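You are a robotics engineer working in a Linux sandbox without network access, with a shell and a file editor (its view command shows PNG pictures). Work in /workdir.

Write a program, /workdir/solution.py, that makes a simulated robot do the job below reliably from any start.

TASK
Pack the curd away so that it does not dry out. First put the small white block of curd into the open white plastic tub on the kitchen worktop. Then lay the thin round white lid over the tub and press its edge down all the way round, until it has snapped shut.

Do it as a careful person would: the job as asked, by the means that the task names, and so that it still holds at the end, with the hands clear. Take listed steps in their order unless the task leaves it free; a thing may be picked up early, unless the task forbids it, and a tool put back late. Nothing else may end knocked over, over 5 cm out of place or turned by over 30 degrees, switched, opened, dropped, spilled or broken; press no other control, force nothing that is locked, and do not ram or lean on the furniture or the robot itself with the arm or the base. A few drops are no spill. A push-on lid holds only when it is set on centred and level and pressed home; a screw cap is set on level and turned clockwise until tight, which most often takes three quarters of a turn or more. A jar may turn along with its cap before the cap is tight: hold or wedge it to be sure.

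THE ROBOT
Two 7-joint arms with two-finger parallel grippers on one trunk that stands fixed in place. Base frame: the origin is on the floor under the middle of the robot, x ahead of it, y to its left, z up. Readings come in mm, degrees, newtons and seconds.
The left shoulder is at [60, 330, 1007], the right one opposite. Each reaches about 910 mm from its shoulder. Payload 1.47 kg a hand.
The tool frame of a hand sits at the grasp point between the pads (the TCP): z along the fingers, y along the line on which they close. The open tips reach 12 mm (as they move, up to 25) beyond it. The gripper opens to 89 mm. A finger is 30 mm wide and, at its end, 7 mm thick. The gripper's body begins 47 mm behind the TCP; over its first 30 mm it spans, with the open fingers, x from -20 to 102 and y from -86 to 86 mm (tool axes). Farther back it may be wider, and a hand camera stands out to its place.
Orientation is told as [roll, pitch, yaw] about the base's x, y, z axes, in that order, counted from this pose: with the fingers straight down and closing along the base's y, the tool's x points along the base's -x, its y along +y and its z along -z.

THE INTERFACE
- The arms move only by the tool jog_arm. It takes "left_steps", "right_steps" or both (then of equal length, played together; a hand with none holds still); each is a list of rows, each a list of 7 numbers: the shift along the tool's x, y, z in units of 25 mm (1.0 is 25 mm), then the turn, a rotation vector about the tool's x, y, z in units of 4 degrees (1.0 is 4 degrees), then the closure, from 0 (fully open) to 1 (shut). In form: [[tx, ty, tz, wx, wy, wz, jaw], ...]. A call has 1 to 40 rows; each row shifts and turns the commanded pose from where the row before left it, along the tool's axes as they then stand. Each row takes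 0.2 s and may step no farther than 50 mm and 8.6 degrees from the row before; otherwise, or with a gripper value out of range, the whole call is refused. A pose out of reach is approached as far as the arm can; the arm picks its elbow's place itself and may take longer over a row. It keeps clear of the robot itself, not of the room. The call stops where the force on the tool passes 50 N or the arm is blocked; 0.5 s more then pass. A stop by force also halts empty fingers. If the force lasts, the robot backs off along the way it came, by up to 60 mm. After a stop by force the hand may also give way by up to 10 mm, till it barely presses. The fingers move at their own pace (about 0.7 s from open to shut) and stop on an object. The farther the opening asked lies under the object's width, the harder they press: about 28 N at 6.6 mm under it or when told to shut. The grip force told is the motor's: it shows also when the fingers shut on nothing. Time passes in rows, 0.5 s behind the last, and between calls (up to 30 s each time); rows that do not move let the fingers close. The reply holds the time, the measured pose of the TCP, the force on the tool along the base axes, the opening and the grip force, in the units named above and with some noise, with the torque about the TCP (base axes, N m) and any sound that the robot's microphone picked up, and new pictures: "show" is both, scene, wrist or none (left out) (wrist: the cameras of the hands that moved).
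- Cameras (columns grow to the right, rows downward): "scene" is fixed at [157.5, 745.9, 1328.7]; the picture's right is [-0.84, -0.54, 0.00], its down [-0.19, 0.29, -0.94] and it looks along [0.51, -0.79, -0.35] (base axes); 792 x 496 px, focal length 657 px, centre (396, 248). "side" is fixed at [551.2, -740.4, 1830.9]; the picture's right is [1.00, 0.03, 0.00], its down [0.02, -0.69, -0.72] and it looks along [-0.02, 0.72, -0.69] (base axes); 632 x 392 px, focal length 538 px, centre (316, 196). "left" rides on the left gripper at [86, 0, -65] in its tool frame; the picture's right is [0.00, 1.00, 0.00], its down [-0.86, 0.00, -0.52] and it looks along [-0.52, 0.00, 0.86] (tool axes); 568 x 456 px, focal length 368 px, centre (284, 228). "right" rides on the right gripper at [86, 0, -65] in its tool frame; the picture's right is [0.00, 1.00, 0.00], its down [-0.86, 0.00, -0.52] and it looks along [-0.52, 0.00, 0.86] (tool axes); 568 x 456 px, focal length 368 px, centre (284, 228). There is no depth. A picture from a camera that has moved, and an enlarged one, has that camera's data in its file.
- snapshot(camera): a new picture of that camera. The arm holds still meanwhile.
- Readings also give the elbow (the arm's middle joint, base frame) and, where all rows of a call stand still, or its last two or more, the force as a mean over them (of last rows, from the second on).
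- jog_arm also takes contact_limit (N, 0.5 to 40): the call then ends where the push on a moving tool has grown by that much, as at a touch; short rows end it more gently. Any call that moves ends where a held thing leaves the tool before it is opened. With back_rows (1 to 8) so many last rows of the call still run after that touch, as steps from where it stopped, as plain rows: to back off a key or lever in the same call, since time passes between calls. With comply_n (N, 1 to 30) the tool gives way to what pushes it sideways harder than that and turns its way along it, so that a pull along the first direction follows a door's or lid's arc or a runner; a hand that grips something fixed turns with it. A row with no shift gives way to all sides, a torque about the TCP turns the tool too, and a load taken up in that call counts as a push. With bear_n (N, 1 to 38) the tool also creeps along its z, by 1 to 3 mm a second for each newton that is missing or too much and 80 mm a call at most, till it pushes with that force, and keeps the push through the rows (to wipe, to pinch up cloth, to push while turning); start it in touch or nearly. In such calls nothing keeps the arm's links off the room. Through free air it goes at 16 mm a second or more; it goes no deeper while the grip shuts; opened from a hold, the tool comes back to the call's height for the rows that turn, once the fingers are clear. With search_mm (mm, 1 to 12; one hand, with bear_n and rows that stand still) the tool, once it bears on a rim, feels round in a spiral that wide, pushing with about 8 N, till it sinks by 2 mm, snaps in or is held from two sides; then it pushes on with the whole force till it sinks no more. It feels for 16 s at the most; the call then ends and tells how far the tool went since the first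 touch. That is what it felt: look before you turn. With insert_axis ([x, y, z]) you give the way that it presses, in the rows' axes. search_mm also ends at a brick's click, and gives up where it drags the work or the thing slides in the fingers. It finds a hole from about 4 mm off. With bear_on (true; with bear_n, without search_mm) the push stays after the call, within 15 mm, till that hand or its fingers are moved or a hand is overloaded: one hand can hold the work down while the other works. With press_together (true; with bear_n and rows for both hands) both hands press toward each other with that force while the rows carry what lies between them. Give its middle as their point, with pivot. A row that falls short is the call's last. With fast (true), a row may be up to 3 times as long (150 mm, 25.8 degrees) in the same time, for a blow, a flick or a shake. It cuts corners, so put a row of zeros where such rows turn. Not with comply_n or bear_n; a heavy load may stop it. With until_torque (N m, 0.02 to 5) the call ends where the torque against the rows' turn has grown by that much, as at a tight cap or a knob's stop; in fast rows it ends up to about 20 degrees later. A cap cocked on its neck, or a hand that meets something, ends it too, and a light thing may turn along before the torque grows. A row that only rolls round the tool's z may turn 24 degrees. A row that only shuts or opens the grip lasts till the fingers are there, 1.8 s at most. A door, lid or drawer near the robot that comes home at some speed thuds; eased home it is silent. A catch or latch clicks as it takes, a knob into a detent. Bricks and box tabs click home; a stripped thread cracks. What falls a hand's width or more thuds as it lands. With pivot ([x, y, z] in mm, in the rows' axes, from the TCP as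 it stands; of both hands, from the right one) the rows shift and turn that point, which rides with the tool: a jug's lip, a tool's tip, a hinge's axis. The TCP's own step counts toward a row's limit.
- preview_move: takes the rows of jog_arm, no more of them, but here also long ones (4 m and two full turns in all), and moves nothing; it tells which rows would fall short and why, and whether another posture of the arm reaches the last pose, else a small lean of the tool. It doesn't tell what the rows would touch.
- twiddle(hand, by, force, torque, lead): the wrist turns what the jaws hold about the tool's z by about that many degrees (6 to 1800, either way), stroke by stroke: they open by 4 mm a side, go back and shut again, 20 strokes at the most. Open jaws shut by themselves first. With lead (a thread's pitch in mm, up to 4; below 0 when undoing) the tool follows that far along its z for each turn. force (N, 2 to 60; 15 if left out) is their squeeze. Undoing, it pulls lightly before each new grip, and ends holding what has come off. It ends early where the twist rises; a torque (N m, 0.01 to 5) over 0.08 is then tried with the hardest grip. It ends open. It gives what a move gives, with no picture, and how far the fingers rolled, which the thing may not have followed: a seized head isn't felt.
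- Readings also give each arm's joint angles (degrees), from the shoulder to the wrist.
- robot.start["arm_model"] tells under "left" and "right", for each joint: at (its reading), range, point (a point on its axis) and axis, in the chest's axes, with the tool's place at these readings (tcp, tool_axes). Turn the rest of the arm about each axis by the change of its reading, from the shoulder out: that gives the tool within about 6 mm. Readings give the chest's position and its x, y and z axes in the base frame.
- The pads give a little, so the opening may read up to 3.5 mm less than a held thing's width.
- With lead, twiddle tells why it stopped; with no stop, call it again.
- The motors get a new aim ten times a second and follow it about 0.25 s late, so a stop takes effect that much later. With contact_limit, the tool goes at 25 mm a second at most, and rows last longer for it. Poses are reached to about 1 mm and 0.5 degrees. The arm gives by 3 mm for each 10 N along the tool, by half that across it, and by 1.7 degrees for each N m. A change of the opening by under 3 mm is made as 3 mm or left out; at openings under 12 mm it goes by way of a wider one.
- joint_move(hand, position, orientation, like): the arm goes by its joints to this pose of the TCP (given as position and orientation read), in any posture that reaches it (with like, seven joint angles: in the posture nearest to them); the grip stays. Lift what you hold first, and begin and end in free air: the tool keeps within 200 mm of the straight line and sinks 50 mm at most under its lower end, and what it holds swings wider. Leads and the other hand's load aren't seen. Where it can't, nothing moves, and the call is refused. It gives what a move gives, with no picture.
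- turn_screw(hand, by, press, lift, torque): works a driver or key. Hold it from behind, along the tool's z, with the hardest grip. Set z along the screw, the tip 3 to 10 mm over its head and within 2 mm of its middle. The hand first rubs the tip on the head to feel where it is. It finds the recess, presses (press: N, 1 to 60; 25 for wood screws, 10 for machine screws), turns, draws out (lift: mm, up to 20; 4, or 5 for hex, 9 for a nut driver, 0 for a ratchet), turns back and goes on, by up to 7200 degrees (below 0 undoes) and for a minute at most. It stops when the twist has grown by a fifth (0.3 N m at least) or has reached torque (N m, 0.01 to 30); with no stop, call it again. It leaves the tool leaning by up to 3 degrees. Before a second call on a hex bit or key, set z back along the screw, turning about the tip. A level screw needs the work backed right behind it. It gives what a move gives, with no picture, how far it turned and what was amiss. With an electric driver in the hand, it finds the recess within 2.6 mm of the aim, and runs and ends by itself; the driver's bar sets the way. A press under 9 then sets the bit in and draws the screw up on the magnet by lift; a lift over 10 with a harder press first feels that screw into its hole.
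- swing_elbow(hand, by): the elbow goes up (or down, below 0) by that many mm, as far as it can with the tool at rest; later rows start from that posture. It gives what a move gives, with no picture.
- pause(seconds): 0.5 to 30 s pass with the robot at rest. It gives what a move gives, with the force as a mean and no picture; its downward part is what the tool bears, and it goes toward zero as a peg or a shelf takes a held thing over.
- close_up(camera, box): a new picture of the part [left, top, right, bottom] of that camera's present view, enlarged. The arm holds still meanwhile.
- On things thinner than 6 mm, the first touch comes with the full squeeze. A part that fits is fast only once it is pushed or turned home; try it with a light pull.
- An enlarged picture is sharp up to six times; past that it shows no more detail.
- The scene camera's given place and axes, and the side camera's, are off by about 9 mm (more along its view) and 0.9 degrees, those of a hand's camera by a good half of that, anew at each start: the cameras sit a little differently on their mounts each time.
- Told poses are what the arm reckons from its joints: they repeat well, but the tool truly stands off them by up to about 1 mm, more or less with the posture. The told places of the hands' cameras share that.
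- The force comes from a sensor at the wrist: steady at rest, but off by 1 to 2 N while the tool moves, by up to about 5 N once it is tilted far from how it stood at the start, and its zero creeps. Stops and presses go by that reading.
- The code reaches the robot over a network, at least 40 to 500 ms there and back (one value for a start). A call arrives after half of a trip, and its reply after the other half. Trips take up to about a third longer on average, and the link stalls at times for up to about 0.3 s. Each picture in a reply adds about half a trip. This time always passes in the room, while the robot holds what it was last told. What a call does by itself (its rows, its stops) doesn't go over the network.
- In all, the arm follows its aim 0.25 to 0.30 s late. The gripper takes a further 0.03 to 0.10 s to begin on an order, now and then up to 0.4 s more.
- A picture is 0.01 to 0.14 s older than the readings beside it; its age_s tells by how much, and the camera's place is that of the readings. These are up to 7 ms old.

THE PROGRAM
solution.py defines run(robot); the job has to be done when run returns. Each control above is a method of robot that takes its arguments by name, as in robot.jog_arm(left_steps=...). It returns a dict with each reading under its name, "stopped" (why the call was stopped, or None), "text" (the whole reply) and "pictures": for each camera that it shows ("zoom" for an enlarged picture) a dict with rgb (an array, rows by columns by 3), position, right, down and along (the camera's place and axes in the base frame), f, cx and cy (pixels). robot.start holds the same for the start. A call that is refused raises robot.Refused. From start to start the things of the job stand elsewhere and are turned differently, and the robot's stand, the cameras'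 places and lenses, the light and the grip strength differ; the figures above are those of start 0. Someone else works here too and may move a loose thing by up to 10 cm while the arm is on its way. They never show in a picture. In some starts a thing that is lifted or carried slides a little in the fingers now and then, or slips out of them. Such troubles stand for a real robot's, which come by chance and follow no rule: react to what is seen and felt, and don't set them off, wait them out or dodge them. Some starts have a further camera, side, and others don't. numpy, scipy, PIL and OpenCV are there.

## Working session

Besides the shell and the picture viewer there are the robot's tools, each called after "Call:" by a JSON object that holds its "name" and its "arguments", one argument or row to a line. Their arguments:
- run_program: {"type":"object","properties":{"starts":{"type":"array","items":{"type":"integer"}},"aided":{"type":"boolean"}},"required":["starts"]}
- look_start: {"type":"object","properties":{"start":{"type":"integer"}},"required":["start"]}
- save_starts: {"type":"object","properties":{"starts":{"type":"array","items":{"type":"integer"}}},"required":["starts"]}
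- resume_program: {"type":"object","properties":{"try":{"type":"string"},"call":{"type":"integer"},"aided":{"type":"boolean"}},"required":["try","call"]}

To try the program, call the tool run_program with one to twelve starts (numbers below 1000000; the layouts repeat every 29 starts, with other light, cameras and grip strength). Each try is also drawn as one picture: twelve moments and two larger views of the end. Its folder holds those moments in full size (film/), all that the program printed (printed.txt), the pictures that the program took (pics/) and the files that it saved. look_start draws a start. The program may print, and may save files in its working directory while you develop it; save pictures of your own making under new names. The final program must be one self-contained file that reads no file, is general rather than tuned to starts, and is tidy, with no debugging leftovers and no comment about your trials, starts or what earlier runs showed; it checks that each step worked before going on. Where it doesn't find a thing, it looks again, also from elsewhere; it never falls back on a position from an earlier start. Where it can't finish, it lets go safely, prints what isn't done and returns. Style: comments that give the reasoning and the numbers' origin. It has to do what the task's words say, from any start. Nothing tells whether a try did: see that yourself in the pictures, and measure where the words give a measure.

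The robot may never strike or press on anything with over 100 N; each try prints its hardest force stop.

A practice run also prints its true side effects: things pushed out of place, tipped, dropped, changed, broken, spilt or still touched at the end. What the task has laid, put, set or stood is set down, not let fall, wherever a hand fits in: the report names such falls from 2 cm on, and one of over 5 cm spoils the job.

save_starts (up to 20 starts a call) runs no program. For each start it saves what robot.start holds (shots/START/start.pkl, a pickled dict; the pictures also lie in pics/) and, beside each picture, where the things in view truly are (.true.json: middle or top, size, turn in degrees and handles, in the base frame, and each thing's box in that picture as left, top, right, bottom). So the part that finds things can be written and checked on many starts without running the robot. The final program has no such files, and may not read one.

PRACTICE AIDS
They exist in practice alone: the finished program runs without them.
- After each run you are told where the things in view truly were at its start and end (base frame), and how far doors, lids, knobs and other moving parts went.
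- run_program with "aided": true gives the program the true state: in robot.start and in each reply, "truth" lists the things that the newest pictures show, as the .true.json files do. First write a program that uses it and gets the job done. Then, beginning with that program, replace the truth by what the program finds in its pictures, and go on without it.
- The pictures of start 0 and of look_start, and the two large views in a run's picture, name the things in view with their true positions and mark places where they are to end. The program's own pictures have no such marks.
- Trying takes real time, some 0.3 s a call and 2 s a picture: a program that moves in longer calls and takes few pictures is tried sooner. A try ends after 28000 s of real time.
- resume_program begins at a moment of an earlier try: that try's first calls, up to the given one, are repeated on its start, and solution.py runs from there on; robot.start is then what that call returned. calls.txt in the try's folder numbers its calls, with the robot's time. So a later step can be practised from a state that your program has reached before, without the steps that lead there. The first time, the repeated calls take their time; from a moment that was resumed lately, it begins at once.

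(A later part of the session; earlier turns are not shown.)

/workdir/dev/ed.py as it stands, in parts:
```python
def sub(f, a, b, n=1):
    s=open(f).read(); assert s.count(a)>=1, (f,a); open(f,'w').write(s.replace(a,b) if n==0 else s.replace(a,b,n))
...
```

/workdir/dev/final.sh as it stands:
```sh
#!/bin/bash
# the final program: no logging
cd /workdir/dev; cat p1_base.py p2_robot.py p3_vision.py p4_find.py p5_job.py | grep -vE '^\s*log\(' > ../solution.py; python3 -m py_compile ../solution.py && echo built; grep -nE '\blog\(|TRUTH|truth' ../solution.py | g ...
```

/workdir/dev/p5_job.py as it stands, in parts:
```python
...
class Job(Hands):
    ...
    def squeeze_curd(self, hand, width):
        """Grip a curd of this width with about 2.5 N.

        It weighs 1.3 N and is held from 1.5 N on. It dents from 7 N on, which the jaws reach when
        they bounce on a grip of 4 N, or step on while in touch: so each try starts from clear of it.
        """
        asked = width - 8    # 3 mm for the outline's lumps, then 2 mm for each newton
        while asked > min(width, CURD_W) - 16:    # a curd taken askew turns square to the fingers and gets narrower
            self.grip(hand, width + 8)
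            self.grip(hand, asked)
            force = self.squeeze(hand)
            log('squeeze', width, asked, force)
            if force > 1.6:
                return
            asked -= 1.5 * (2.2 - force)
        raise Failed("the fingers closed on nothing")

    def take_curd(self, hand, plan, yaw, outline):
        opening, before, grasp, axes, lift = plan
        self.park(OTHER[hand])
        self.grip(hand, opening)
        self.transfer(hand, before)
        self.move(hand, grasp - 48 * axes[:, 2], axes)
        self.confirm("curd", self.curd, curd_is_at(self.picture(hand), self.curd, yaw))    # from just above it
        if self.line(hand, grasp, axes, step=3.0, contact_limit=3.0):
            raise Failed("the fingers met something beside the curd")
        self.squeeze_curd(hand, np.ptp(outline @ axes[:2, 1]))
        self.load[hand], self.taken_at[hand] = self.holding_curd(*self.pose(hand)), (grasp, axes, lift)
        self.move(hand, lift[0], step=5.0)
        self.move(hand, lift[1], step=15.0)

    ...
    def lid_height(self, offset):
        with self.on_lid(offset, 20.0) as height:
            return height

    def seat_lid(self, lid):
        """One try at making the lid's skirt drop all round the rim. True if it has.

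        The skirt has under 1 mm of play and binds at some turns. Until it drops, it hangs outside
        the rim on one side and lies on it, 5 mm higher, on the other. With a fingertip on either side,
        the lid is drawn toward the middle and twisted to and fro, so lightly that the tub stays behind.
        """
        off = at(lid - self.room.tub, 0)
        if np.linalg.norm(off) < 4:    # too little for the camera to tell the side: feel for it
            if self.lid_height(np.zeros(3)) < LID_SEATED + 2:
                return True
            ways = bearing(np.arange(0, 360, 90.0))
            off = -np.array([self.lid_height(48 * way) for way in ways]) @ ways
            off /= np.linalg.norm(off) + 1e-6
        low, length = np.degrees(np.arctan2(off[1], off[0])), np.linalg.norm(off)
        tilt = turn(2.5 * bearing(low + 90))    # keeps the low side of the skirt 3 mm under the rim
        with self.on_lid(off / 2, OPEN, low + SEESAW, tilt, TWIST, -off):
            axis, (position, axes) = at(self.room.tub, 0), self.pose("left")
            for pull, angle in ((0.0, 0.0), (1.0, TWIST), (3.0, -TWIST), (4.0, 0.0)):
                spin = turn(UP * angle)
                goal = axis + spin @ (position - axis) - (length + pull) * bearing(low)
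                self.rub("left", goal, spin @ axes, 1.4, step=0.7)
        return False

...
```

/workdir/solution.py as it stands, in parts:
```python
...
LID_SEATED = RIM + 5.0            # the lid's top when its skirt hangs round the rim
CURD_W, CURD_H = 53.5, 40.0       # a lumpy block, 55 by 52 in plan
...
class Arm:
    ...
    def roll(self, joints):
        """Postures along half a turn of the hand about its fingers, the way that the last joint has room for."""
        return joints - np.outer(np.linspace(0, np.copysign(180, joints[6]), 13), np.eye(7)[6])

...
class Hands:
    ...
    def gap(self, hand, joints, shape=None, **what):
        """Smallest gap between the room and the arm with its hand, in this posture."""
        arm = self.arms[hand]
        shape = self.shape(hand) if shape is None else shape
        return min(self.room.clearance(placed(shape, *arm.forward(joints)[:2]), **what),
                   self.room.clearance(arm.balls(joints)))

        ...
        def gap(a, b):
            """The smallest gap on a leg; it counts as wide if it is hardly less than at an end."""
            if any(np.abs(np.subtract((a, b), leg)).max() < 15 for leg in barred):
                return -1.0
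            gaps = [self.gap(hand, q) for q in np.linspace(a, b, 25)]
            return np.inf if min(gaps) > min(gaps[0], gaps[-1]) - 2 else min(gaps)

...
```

```bash
cd /workdir; grep -l "^squeeze.* \(4\.2\|5\.0\|11\.0\)$" runs/0[67]*/log.txt; for f in $(grep -l "^squeeze.* \(4\.2\|5\.0\|11\.0\)$" runs/0[67]*/log.txt); do echo == $f; grep -B4 -A6 "^squeeze.* \(4\.2\|5\.0\|11\.0\)$" $f | cut -c1-200; done; d=runs/071_start1021; sed -n 30,42p $d/calls.txt | cut -c1-200
```

```text
runs/061_start28/log.txt
runs/062_start1005/log.txt
runs/071_start1029/log.txt
runs/071_start1030/log.txt
== runs/061_start28/log.txt
32 pack_curd>take_curd>line l t63 p 738.0,337.6,862.8 o -10.4,-15.7,17.9 F -0.2,-0.1,0.2 w 82.0 ff 0.1  | ock 742.0,340.0,850.0 t0 y-165.0 | tub 664.0,207.0,891.0 t0 y-167.0
33 take_curd>squeeze_curd>grip l t65 p 738.0,337.5,863.0 o -10.4,-15.7,17.9 F -0.3,0.0,0.1 w 60.8 ff 0.0  | ock 742.0,340.0,850.0 t0 y-165.0 | tub 664.0,207.0,891.0 t0 y-167.0
34 take_curd>squeeze_curd>grip l t67 p 737.9,337.9,863.2 o -10.3,-15.7,17.8 F 0.5,0.0,0.2 w 49.1 ff 11.0 STOP | ock 743.0,339.0,850.0 t0 y-164.0 | tub 664.0,207.0,891.0 t0 y-167.0
   >> ['stopped in row 3 (left hand): the held thing left the tool; the commanded pose is now the measured one']
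squeeze 52.768178990629835 44.768178990629835 11.0
38 take_curd>move>line l t74 p 707.1,337.3,878.1 o -10.3,-15.7,17.8 F -0.1,0.1,-1.1 w 46.1 ff 2.6  | ock 712.0,339.0,865.0 t1 y-164.0 | tub 664.0,207.0,891.0 t0 y-167.0
39 take_curd>move>line l t77 p 707.4,338.3,1020.9 o -10.3,-15.7,17.8 F 0.0,-0.1,-1.2 w 46.1 ff 2.5  | ock 712.0,340.0,1008.0 t1 y-164.0 | tub 664.0,207.0,891.0 t0 y-167.0
40 lower_curd>move>line l t80 p 669.1,206.0,1020.6 o -0.1,-12.1,15.2 F -0.1,0.1,-1.1 w 46.1 ff 2.5  | ock 673.0,209.0,1007.0 t10 y-164.0 | tub 664.0,207.0,891.0 t0 y-167.0 | cap 630.0,-150.0,835.0 t0 
41 pack_curd>lower_curd>line l t82 p 668.6,205.6,999.1 o 0.0,-12.0,14.8 F -0.2,0.0,-1.1 w 46.1 ff 2.3  | ock 672.0,209.0,986.0 t10 y-164.0 | tub 664.0,207.0,891.0 t0 y-167.0 | cap 630.0,-150.0,835.0 t
42 pack_curd>lower_curd>picture l t82 p 668.6,205.6,999.1 o 0.0,-12.0,14.8 F -0.2,0.0,-1.1 w 46.1 ff 2.3  | ock 672.0,209.0,986.0 t10 y-164.0 | tub 664.0,207.0,891.0 t0 y-167.0 | cap 630.0,-150.0,835.
rim [-1.55587524 -0.87200648] 0.6583333333333333 0.9947450210245476
== runs/062_start1005/log.txt
curd_is_at [0.36 0.43 0.61] 36
32 pack_curd>take_curd>line l t50 p 680.1,326.0,864.2 o 0.1,-0.1,57.2 F 0.2,0.3,0.1 w 82.1 ff 0.0  | ock 682.0,324.0,850.0 t0 y53.0 | tub 669.0,157.0,891.0 t0 y-34.0
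33 take_curd>squeeze_curd>grip l t51 p 680.1,325.9,864.2 o 0.1,-0.1,57.2 F 0.0,0.2,0.3 w 62.0 ff 0.0  | ock 682.0,324.0,850.0 t0 y53.0 | tub 669.0,157.0,891.0 t0 y-34.0
34 take_curd>squeeze_curd>grip l t53 p 680.5,325.5,865.6 o 0.0,-0.1,57.2 F -1.0,0.1,2.9 w 44.9 ff 4.2  | ock 681.0,325.0,850.0 t0 y54.0 | tub 669.0,157.0,891.0 t0 y-34.0
squeeze 53.717636066419686 45.717636066419686 4.2
38 take_curd>move>line l t58 p 679.5,325.7,877.4 o 0.0,-0.1,57.2 F 0.1,0.2,-1.1 w 44.4 ff 3.6  | ock 680.0,325.0,862.0 t0 y54.0 | tub 669.0,157.0,891.0 t0 y-34.0
39 take_curd>move>line l t60 p 680.3,326.0,1019.6 o 0.0,-0.1,57.1 F 0.2,0.0,-0.9 w 44.4 ff 3.3  | ock 681.0,325.0,1004.0 t0 y54.0 | tub 669.0,157.0,891.0 t0 y-34.0
40 lower_curd>move>line l t64 p 669.3,157.2,1023.5 o 0.2,0.2,57.1 F 0.3,-0.1,-0.7 w 44.4 ff 3.0  | ock 670.0,156.0,1007.0 t2 y55.0 | tub 669.0,157.0,891.0 t0 y-34.0 | cap 630.0,-150.0,835.0 t0 y180.0
41 pack_curd>lower_curd>line l t65 p 668.1,159.3,1000.6 o -0.3,0.0,57.2 F 0.4,0.1,-0.5 w 44.4 ff 3.7  | ock 669.0,158.0,984.0 t2 y55.0 | tub 669.0,157.0,891.0 t0 y-34.0 | cap 630.0,-150.0,835.0 t0 y18
42 pack_curd>lower_curd>picture l t65 p 668.1,159.3,1000.6 o -0.3,0.0,57.2 F 0.4,0.1,-0.5 w 44.4 ff 3.7  | ock 669.0,158.0,984.0 t2 y55.0 | tub 669.0,157.0,891.0 t0 y-34.0 | cap 630.0,-150.0,835.0 t0 
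rim [-0.47827772  1.04018191] 0.6583333333333333 0.9957383678562708
== runs/071_start1029/log.txt
curd_is_at [0.34 0.45 0.52] 36
44 pack_curd>take_curd>line l t85 p 691.3,111.8,863.6 o 0.4,-8.0,21.0 F 0.0,0.0,0.2 w 82.0 ff 0.0  | ock 692.0,111.0,850.0 t0 y-71.0 | tub 626.0,-28.0,891.0 t0 y-176.0 | cap 630.0,-200.0,835.0 t0 y180
45 take_curd>squeeze_curd>grip l t87 p 691.2,111.8,863.7 o 0.4,-8.0,21.0 F 0.1,-0.2,0.3 w 64.0 ff 0.0  | ock 692.0,111.0,850.0 t0 y-71.0 | tub 626.0,-28.0,891.0 t0 y-176.0 | cap 630.0,-200.0,835.0 t0 
46 take_curd>squeeze_curd>grip l t89 p 691.4,111.6,864.8 o 0.4,-8.0,21.0 F -0.3,0.0,2.3 w 46.0 ff 4.4  | ock 693.0,112.0,850.0 t0 y-72.0 | tub 626.0,-28.0,891.0 t0 y-176.0 | cap 630.0,-200.0,835.0 t0 
squeeze 55.9700146249654 47.9700146249654 4.2
50 take_curd>move>line l t95 p 690.4,111.3,876.9 o 0.3,-8.0,21.0 F -0.1,-0.3,-1.2 w 46.0 ff 3.7  | ock 692.0,112.0,862.0 t0 y-72.0 | tub 626.0,-28.0,891.0 t0 y-176.0 | cap 630.0,-200.0,835.0 t0 y180.0
51 take_curd>move>line l t98 p 691.8,111.7,1020.1 o 0.4,-8.0,21.0 F 0.1,-0.2,-1.3 w 45.6 ff 3.0  | ock 694.0,112.0,995.0 t25 y-73.0 | tub 626.0,-28.0,891.0 t0 y-176.0 | cap 630.0,-200.0,835.0 t0 y180.
52 lower_curd>move>line l t102 p 623.1,-27.4,1022.6 o -0.2,-8.1,21.1 F 0.1,0.0,-1.1 w 45.6 ff 3.7  | ock 625.0,-27.0,997.0 t25 y-73.0 | tub 626.0,-28.0,891.0 t0 y-176.0 | cap 630.0,-200.0,835.0 t0 y18
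53 pack_curd>lower_curd>line l t104 p 624.4,-27.6,999.5 o -0.2,-8.1,21.1 F -0.1,0.2,-1.1 w 45.6 ff 3.6  | ock 626.0,-27.0,974.0 t25 y-73.0 | tub 626.0,-28.0,891.0 t0 y-176.0 | cap 630.0,-200.0,835.0 t
54 pack_curd>lower_curd>picture l t104 p 624.4,-27.6,999.5 o -0.2,-8.1,21.1 F -0.1,0.2,-1.1 w 45.6 ff 3.6  | ock 626.0,-27.0,974.0 t25 y-73.0 | tub 626.0,-28.0,891.0 t0 y-176.0 | cap 630.0,-200.0,835.
rim [ 0.45876575 -0.22593227] 0.65 0.9976616694914197
== runs/071_start1030/log.txt
curd_is_at [0.18 0.26 0.44] 36
32 pack_curd>take_curd>line l t57 p 794.4,92.5,862.6 o -10.3,-15.8,56.5 F 0.1,0.2,0.3 w 70.8 ff 0.0  | ock 791.0,89.0,850.0 t0 y-37.0 | tub 633.0,80.0,891.0 t0 y-30.0 | cap 630.0,-200.0,835.0 t0 y180.
33 take_curd>squeeze_curd>grip l t58 p 794.3,92.5,862.7 o -10.3,-15.8,56.5 F 0.0,0.2,0.3 w 64.0 ff 0.0  | ock 791.0,89.0,850.0 t0 y-37.0 | tub 633.0,80.0,891.0 t0 y-30.0 | cap 630.0,-200.0,835.0 t0 y1
34 take_curd>squeeze_curd>grip l t60 p 793.9,91.9,864.0 o -10.4,-15.8,56.5 F -0.2,0.1,2.7 w 46.8 ff 5.3  | ock 794.0,87.0,850.0 t1 y-37.0 | tub 633.0,80.0,891.0 t0 y-30.0 | cap 630.0,-200.0,835.0 t0 y
squeeze 55.65609007428691 47.65609007428691 5.0
38 take_curd>move>line l t65 p 793.9,93.8,877.7 o -10.4,-15.8,56.5 F -0.2,0.1,-1.0 w 46.8 ff 5.1  | ock 794.0,89.0,863.0 t1 y-37.0 | tub 633.0,80.0,891.0 t0 y-30.0 | cap 630.0,-200.0,835.0 t0 y180.0
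39 take_curd>move>line l t68 p 744.1,92.3,1021.3 o -10.4,-15.8,56.5 F -0.2,0.2,-1.0 w 46.8 ff 5.1  | ock 744.0,88.0,1007.0 t1 y-37.0 | tub 633.0,80.0,891.0 t0 y-30.0 | cap 630.0,-200.0,835.0 t0 y180.0
40 lower_curd>move>line l t71 p 637.6,83.1,1021.0 o -0.2,-11.9,53.9 F 0.2,0.3,-1.1 w 46.8 ff 4.6  | ock 635.0,79.0,1007.0 t10 y-37.0 | tub 633.0,80.0,891.0 t0 y-30.0 | cap 630.0,-200.0,835.0 t0 y180.0
41 pack_curd>lower_curd>line l t73 p 638.5,83.4,999.2 o 0.1,-11.9,53.4 F 0.0,0.0,-1.2 w 46.8 ff 4.8  | ock 635.0,79.0,985.0 t10 y-38.0 | tub 633.0,80.0,891.0 t0 y-30.0 | cap 630.0,-200.0,835.0 t0 y180
42 pack_curd>lower_curd>picture l t73 p 638.5,83.4,999.2 o 0.1,-11.9,53.4 F 0.0,0.0,-1.2 w 46.8 ff 4.8  | ock 635.0,79.0,985.0 t10 y-38.0 | tub 633.0,80.0,891.0 t0 y-30.0 | cap 630.0,-200.0,835.0 t0 y
rim [0.36295146 0.0991203 ] 0.65 0.9948360471549142
30 51.0 s jog_arm
31 51.2 s snapshot
32 55.7 s jog_arm
33 57.2 s jog_arm
34 59.0 s jog_arm
35 60.2 s pause
36 61.4 s pause
37 62.6 s pause
38 64.3 s jog_arm
39 65.5 s pause
40 66.6 s jog_arm
41 69.6 s jog_arm
42 70.8 s pause
```

```bash
cd /workdir; grep -n -A4 "def squeeze(" runs/061_start28/solution.py; grep -n -A22 "def squeeze_curd(" runs/061_start28/solution.py; cat runs/061_start28/printed.txt; grep -h "^squeeze" runs/0[5-7]*/log.txt | awk '{print $4}' | sort -n | tail -15
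```

```text
321:    def squeeze(self, hand):
322-        """The grip force as a mean of three readings, since one alone is off by 0.3 N."""
323-        return np.mean([self.call("pause", seconds=0.5)[hand + "_finger_force"] for _ in range(3)])
324-
325-    def holds(self, hand):
1098:    def squeeze_curd(self, hand, width):
1099-        """Grip a curd of this width with about 2.5 N.
1100-
1101-        It weighs 1.3 N and is held from 1.5 N on. It dents from 7 N on, which the jaws reach when
1102-        they bounce on a grip of 4 N, or step on while in touch: so each try starts from clear of it.
1103-        """
1104-        for under in (8, 9, 10, 12, 14, 17):    # 3 mm for the outline's lumps, then 2 mm for each newton
1105-            self.grip(hand, width + 8)
1106-            self.grip(hand, width - under)
1107-            log('squeeze', width, width - under, self.state[hand + "_finger_force"])
1108-            if self.squeeze(hand) > 1.6:
1109-                return
1110-        raise Failed("the fingers closed on nothing")
1111-
1112-    def take_curd(self, hand, plan, yaw, outline):
1113-        opening, before, grasp, axes, lift = plan
1114-        self.park(OTHER[hand])
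1115-        self.grip(hand, opening)
1116-        self.transfer(hand, before)
1117-        self.move(hand, grasp - 48 * axes[:, 2], axes)
1118-        self.confirm("curd", self.curd, curd_is_at(self.picture(hand), self.curd, yaw))    # from just above it
1119-        if self.line(hand, grasp, axes, step=3.0, contact_limit=3.0):
1120-            raise Failed("the fingers met something beside the curd")
The curd is in the tub; the lid has snapped shut and is pressed down all the way round.
3.2
3.2
3.2
3.4333333333333336
4.199999999999999
4.2
4.2
4.3
4.766666666666667
4.966666666666667
5.0
5.033333333333333
5.066666666666666
6.5
11.0
```

```bash
cd /workdir; cat > /tmp/sq.py <<'E'
import glob,re
rows=[]
for f in sorted(glob.glob('runs/0[5-7]*/log.txt')):
    L=open(f).read().split('\n')
    for i,l in enumerate(L):
        if l.startswith('squeeze'):
            nxt=L[i+1]
            if 'squeeze_curd' in nxt: continue
            # accepted
            ff=[];out='ok';shift=0
            for m in L[i+1:]:
                if m.startswith('FAILED'):
                    out=m[7:50];break
                if m.startswith('relief'): break
                if 'left the tool' in m: shift+=1
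                g=re.search(r' ff ([\d.]+)',m)
                if g and ('take_curd>move' in m or 'lower_curd>move' in m) and len(ff)<3: ff.append(float(g.group(1)))
            rows.append((float(l.split()[3]),f.split('/')[1],ff,shift,out))
rows=[r for r in rows if r[1]>='060']
for r in sorted(rows): print('%.1f'%r[0],*r[1:])
E
python3 /tmp/sq.py
```

```text
0.0 065_start1021 [] 0 the fingers closed on nothing
0.0 065_start1024 [1.1, 0.9, 0.1] 1 what the left hand held slipped out
0.1 065_start1021 [] 0 the fingers closed on nothing
0.1 065_start1021 [] 0 the fingers closed on nothing
0.2 065_start1021 [] 0 the fingers closed on nothing
0.3 065_start1021 [] 0 the fingers closed on nothing
0.6 065_start1021 [] 0 the fingers closed on nothing
0.6 065_start1021 [] 0 the fingers closed on nothing
0.7 065_start1021 [] 0 the fingers closed on nothing
1.2 060_start13 [1.0, 1.0, 0.9] 0 ok
1.3 061_start25 [0.9, 0.7, 0.8] 1 ok
1.5 060_start5 [1.2, 1.3, 0.4] 0 ok
1.5 060_start9 [1.4, 1.4, 0.9] 0 ok
1.5 062_start1009 [0.9, 1.2, 0.9] 1 ok
1.7 071_start1032 [1.7, 1.2, 1.5] 1 ok
1.7 072_start2016 [1.5, 2.1, 1.2] 0 ok
1.7 060_start7 [1.4, 2.1, 1.2] 1 ok
1.7 061_start17 [1.5, 1.9, 1.4] 0 ok
1.7 062_start1003 [1.4, 0.9, 1.4] 1 ok
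1.7 071_start1021 [1.1, 1.0, 1.2] 1 ok
1.7 071_start1021 [1.4, 1.2, 0.1] 1 what the left hand held slipped out
1.7 072_start2014 [1.7, 0.8, 1.2] 1 ok
1.8 067_start1020 [1.3, 2.2, 1.5] 0 ok
1.8 065_start1022 [1.7, 1.6, 1.9] 1 the tub is no longer where it was
1.8 071_start1024 [1.6, 2.1, 1.3] 1 ok
1.9 060_start11 [1.7, 1.5, 1.5] 0 ok
1.9 060_start8 [2.1, 0.0] 1 what the left hand held slipped out
1.9 061_start18 [2.5, 1.7, 1.7] 0 ok
1.9 061_start19 [1.0, 1.1, 1.9] 0 ok
1.9 061_start21 [1.1, 2.3, 2.1] 1 ok
2.0 061_start22 [1.2, 1.2, 1.5] 1 ok
2.0 061_start27 [1.3, 1.6, 2.1] 0 ok
2.0 062_start1011 [1.6, 1.4, 1.9] 0 ok
2.0 065_start1013 [1.8, 1.8, 1.3] 0 ok
2.0 065_start1019 [1.9, 0.0] 1 what the left hand held slipped out
2.1 061_start21 [1.8, 1.6, 1.4] 0 ok
2.1 062_start1006 [1.7, 1.2, 1.5] 1 ok
2.1 065_start1015 [2.0, 1.9, 1.9] 0 ok
2.1 065_start1023 [1.8, 1.0, 1.5] 0 ok
2.1 071_start1031 [2.1, 1.0, 1.6] 1 ok
2.2 069_start3001 [1.9, 1.6, 0.9] 1 ok
2.2 071_start1027 [0.7, 1.7, 1.4] 1 ok
2.2 071_start1027 [1.4, 1.4, 0.1] 1 what the left hand held slipped out
2.2 072_start2012 [1.2, 1.6, 1.9] 1 ok
2.2 071_start1034 [1.4, 2.2, 1.8] 0 ok
2.2 062_start1004 [2.0, 2.0, 1.9] 0 ok
2.2 062_start1012 [2.0, 1.6, 1.4] 1 what the left hand held slipped out
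2.2 065_start1016 [1.5, 2.3, 1.8] 0 ok
2.2 071_start1025 [1.1, 2.2, 2.1] 1 the tub is no longer where it was
2.3 060_start12 [1.7, 1.2, 1.3] 1 ok
2.3 060_start6 [1.6, 1.4, 1.2] 1 ok
2.3 060_start8 [1.6, 1.7, 1.4] 1 ok
2.3 061_start16 [2.4, 1.9, 1.9] 0 ok
2.3 062_start1002 [2.1, 1.3, 2.2] 1 ok
2.3 065_start1019 [1.2, 1.6, 1.6] 0 ok
2.3 072_start2015 [1.0, 1.7, 1.5] 0 ok
2.4 071_start1026 [2.1, 2.3, 1.8] 0 ok
2.4 060_start4 [2.2, 1.7, 2.0] 0 ok
2.4 065_start1017 [2.7, 2.0, 1.9] 0 ok
2.4 071_start1028 [1.7, 2.2, 2.2] 0 ok
2.5 065_start1024 [1.8, 2.0, 1.8] 1 ok
2.5 071_start1026 [2.3, 0.1] 1 what the left hand held slipped out
2.5 072_start2013 [1.6, 1.5, 1.6] 0 ok
2.5 071_start1033 [2.7, 2.5, 2.0] 1 ok
2.5 072_start2011 [2.1, 2.2, 2.4] 0 the tub is no longer where it was
2.5 072_start2017 [2.0, 1.7, 1.3] 1 ok
2.6 069_start3001 [2.3, 0.0] 1 what the left hand held slipped out
2.6 061_start26 [1.9, 1.6, 1.2] 0 ok
2.6 062_start1010 [2.2, 2.6, 0.0] 1 what the left hand held slipped out
2.6 065_start1018 [1.9, 2.3, 2.4] 0 ok
2.7 062_start1007 [2.4, 0.1] 1 what the left hand held slipped out
2.7 062_start1008 [2.5, 2.5, 2.6] 0 ok
2.7 069_start3002 [2.0, 1.9, 1.6] 0 ok
2.8 060_start1 [2.5, 2.0, 1.8] 0 ok
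3.0 062_start1011 [2.0, 2.4, 0.0] 1 what the left hand held slipped out
3.1 061_start25 [1.3, 1.4, 0.1] 0 ok
3.2 062_start1001 [2.7, 2.6, 2.5] 0 ok
3.2 062_start1007 [2.8, 2.6, 3.0] 0 ok
3.2 062_start1010 [4.2, 2.8, 2.6] 1 ok
3.2 065_start1014 [2.9, 2.3, 2.8] 1 ok
3.4 072_start2018 [2.7, 3.1, 3.0] 0 ok
4.2 062_start1005 [3.6, 3.3, 3.0] 0 ok
4.2 071_start1029 [3.7, 3.0, 3.7] 0 ok
5.0 071_start1030 [5.1, 5.1, 4.6] 0 ok
11.0 061_start28 [2.6, 2.5, 2.5] 0 ok
```

```bash
cd /workdir/dev; cat ed.py; cat > /tmp/x.py <<'E'
from ed import *
sub('p5_job.py', """        asked = width - 8    # 3 mm for the outline's lumps, then 2 mm for each newton
""", """        asked = width - 6.5    # 3 mm for the outline's lumps, then 2 mm for each newton; rather too light at first
""")
sub('p5_job.py', """            if force > 1.6:
                return
            asked -= 1.5 * (2.2 - force)
""", """            if force > 1.8:
                return
            asked -= 1.5 * (2.5 - force)
""")
sub('p5_job.py', """        self.squeeze_curd(hand, np.ptp(outline @ axes[:2, 1]))
""", """        self.squeeze_curd(hand, np.ptp(outline @ axes[:2, 1]) + abs(axes[2, 1]) * CURD_H / 2)    # wider to a tilted hand
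""")
sub('p5_job.py', """            if self.lid_height(np.zeros(3)) < LID_SEATED + 2:
""", """            if self.lid_height(np.zeros(3)) < LID_SEATED + 2.4:    # the middle of a cocked lid stands 3 mm higher
""")
E
PYTHONPATH=. python3 /tmp/x.py; ./final.sh; awk 'length>120{print FILENAME": "FNR": "length": "$0}' ../solution.py; grep -n -B4 -A12 "^hover.* 0\.0 " ../runs/071_start1024/log.txt | cut -c1-230
```

```text
def sub(f, a, b, n=1):
    s=open(f).read(); assert s.count(a)>=1, (f,a); open(f,'w').write(s.replace(a,b) if n==0 else s.replace(a,b,n))
def between(f, a, b, new):
    s=open(f).read(); i=s.index(a); j=s.index(b,i+1) if b else len(s); open(f,'w').write(s[:i]+new+s[j:])
built
../solution.py: 1176: 121:         self.squeeze_curd(hand, np.ptp(outline @ axes[:2, 1]) + abs(axes[2, 1]) * CURD_H / 2)    # wider to a tilted hand
../solution.py: 1346: 121:                 if top is not None and (not upturned or min(self.gap("right", q, carrying) for q in arm.roll(top)) > 20):
```

```bash
cd /workdir/dev; grep -n "^hover" ../runs/071_start1024/log.txt | cut -c1-200; grep -n "FAILED" ../runs/071_start1024/log.txt; cat t49.py | head -40
```

```text
216:hover [-0.25759946 -0.02912329] 0.7333333333333333 0.9766332828351564 true [-2.26878032 -0.04839409]
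225:hover [ 0.23907535 -0.23770302] 0.7833333333333333 0.9731558055695714 true [-1.01118085 -0.0192708 ]
234:hover [1.45163084 0.55317497] 0.75 0.9770571629418459 true [-1.2502562  -0.78156778]
243:hover [-1.54104793 -0.7918982 ] 0.7666666666666667 0.9758015999150936 true [-1.70188705 -1.33474275]
252:hover [ 0.93789319 -0.48124132] 0.75 0.9756152352486706 true [ 0.83916089 -1.54284456]
261:hover [2.10647831e+00 1.09286940e-03] 0.7333333333333333 0.9755806842240483 true [ 1.9012677  -1.06160323]
import glob,re,numpy as np,sys
np.set_printoptions(precision=2,suppress=True,linewidth=200)
D={}
def add(k,v,d): D.setdefault(k,[]).append((v,d))
for f in sum((glob.glob('/workdir/runs/%s/log.txt'%g) for g in sys.argv[1:]),[]):
    d=f.split('/')[3]; snapped=False; prev=''
    for l in open(f):
        n=[float(x) for x in re.findall(r'-?\d+\.?\d*(?:e-?\d+)?',l)]
        if 'heard' in l and 'snap' in l: snapped=True
        if l.startswith('rim '): add('rim share (>.25)',n[2],d); add('rim off (<10)',np.hypot(*n[:2]),d)
        elif l.startswith('on tub') and 'True' in l: add('lid on tub share (>.5)',n[2],d)
        elif l.startswith('foot'): add('foot share (>.22)',n[2],d)
        elif l.startswith('watch'): add('watch share (>.5)',n[2],d); add('watch tub share',n[6],d)
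        elif l.startswith('hover'): add('hover share (>.4)',n[2],d); add('hover off (<8)',np.hypot(*n[:2]),d)
        elif l.startswith('lid felt') and 'True' in l: add('lid felt (-3..4)',n[0],d)
        elif l.startswith('touch'):
            r=np.hypot(*n[:2])
            if snapped: add('touch snapped (<959.5)',n[2],d)
            elif r<0.01: add('touch centre (<959)',n[2],d)
        elif l.startswith('squeeze'): add('squeeze',n[2],d)
for k,v in D.items():
    a=np.array([x[0] for x in v]); print(k,len(a),np.percentile(a,[0,2,10,50,90,98,100]),v[a.argmin()][1],v[a.argmax()][1])
print(np.sort([x[0] for x in D['touch centre (<959)']]).round(1)[::3]); print(np.sort([x[0] for x in D['lid felt (-3..4)']]).round(1)[:30])
```

```bash
cd /workdir/dev; cat > /tmp/x.py <<'E'
from ed import *
sub('p5_job.py', """        self.squeeze_curd(hand, np.ptp(outline @ axes[:2, 1]) + abs(axes[2, 1]) * CURD_H / 2)    # wider to a tilted hand
""", """        # To a hand that leans sideways, the curd is wider than its outline.
        self.squeeze_curd(hand, np.ptp(outline @ axes[:2, 1]) + abs(axes[2, 1]) * CURD_H / 2)
""")
sub('p5_job.py', """                if top is not None and (not upturned or min(self.gap("right", q, carrying) for q in arm.roll(top)) > 20):
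                    best = cost, joints, pinch, axes, lift
""", """                if top is None or upturned and min(self.gap("right", q, carrying) for q in arm.roll(top)) <= 20:
                    continue
                best = cost, joints, pinch, axes, lift
""")
E
PYTHONPATH=. python3 /tmp/x.py; ./final.sh; awk 'length>120{print FILENAME": "FNR": "length": "$0}' ../solution.py; python3 -m pyflakes ../solution.py 2>&1 | head; cp ../solution.py /workdir/dev/final_a.py.txt
```

```text
built
python3.13: No module named pyflakes
```

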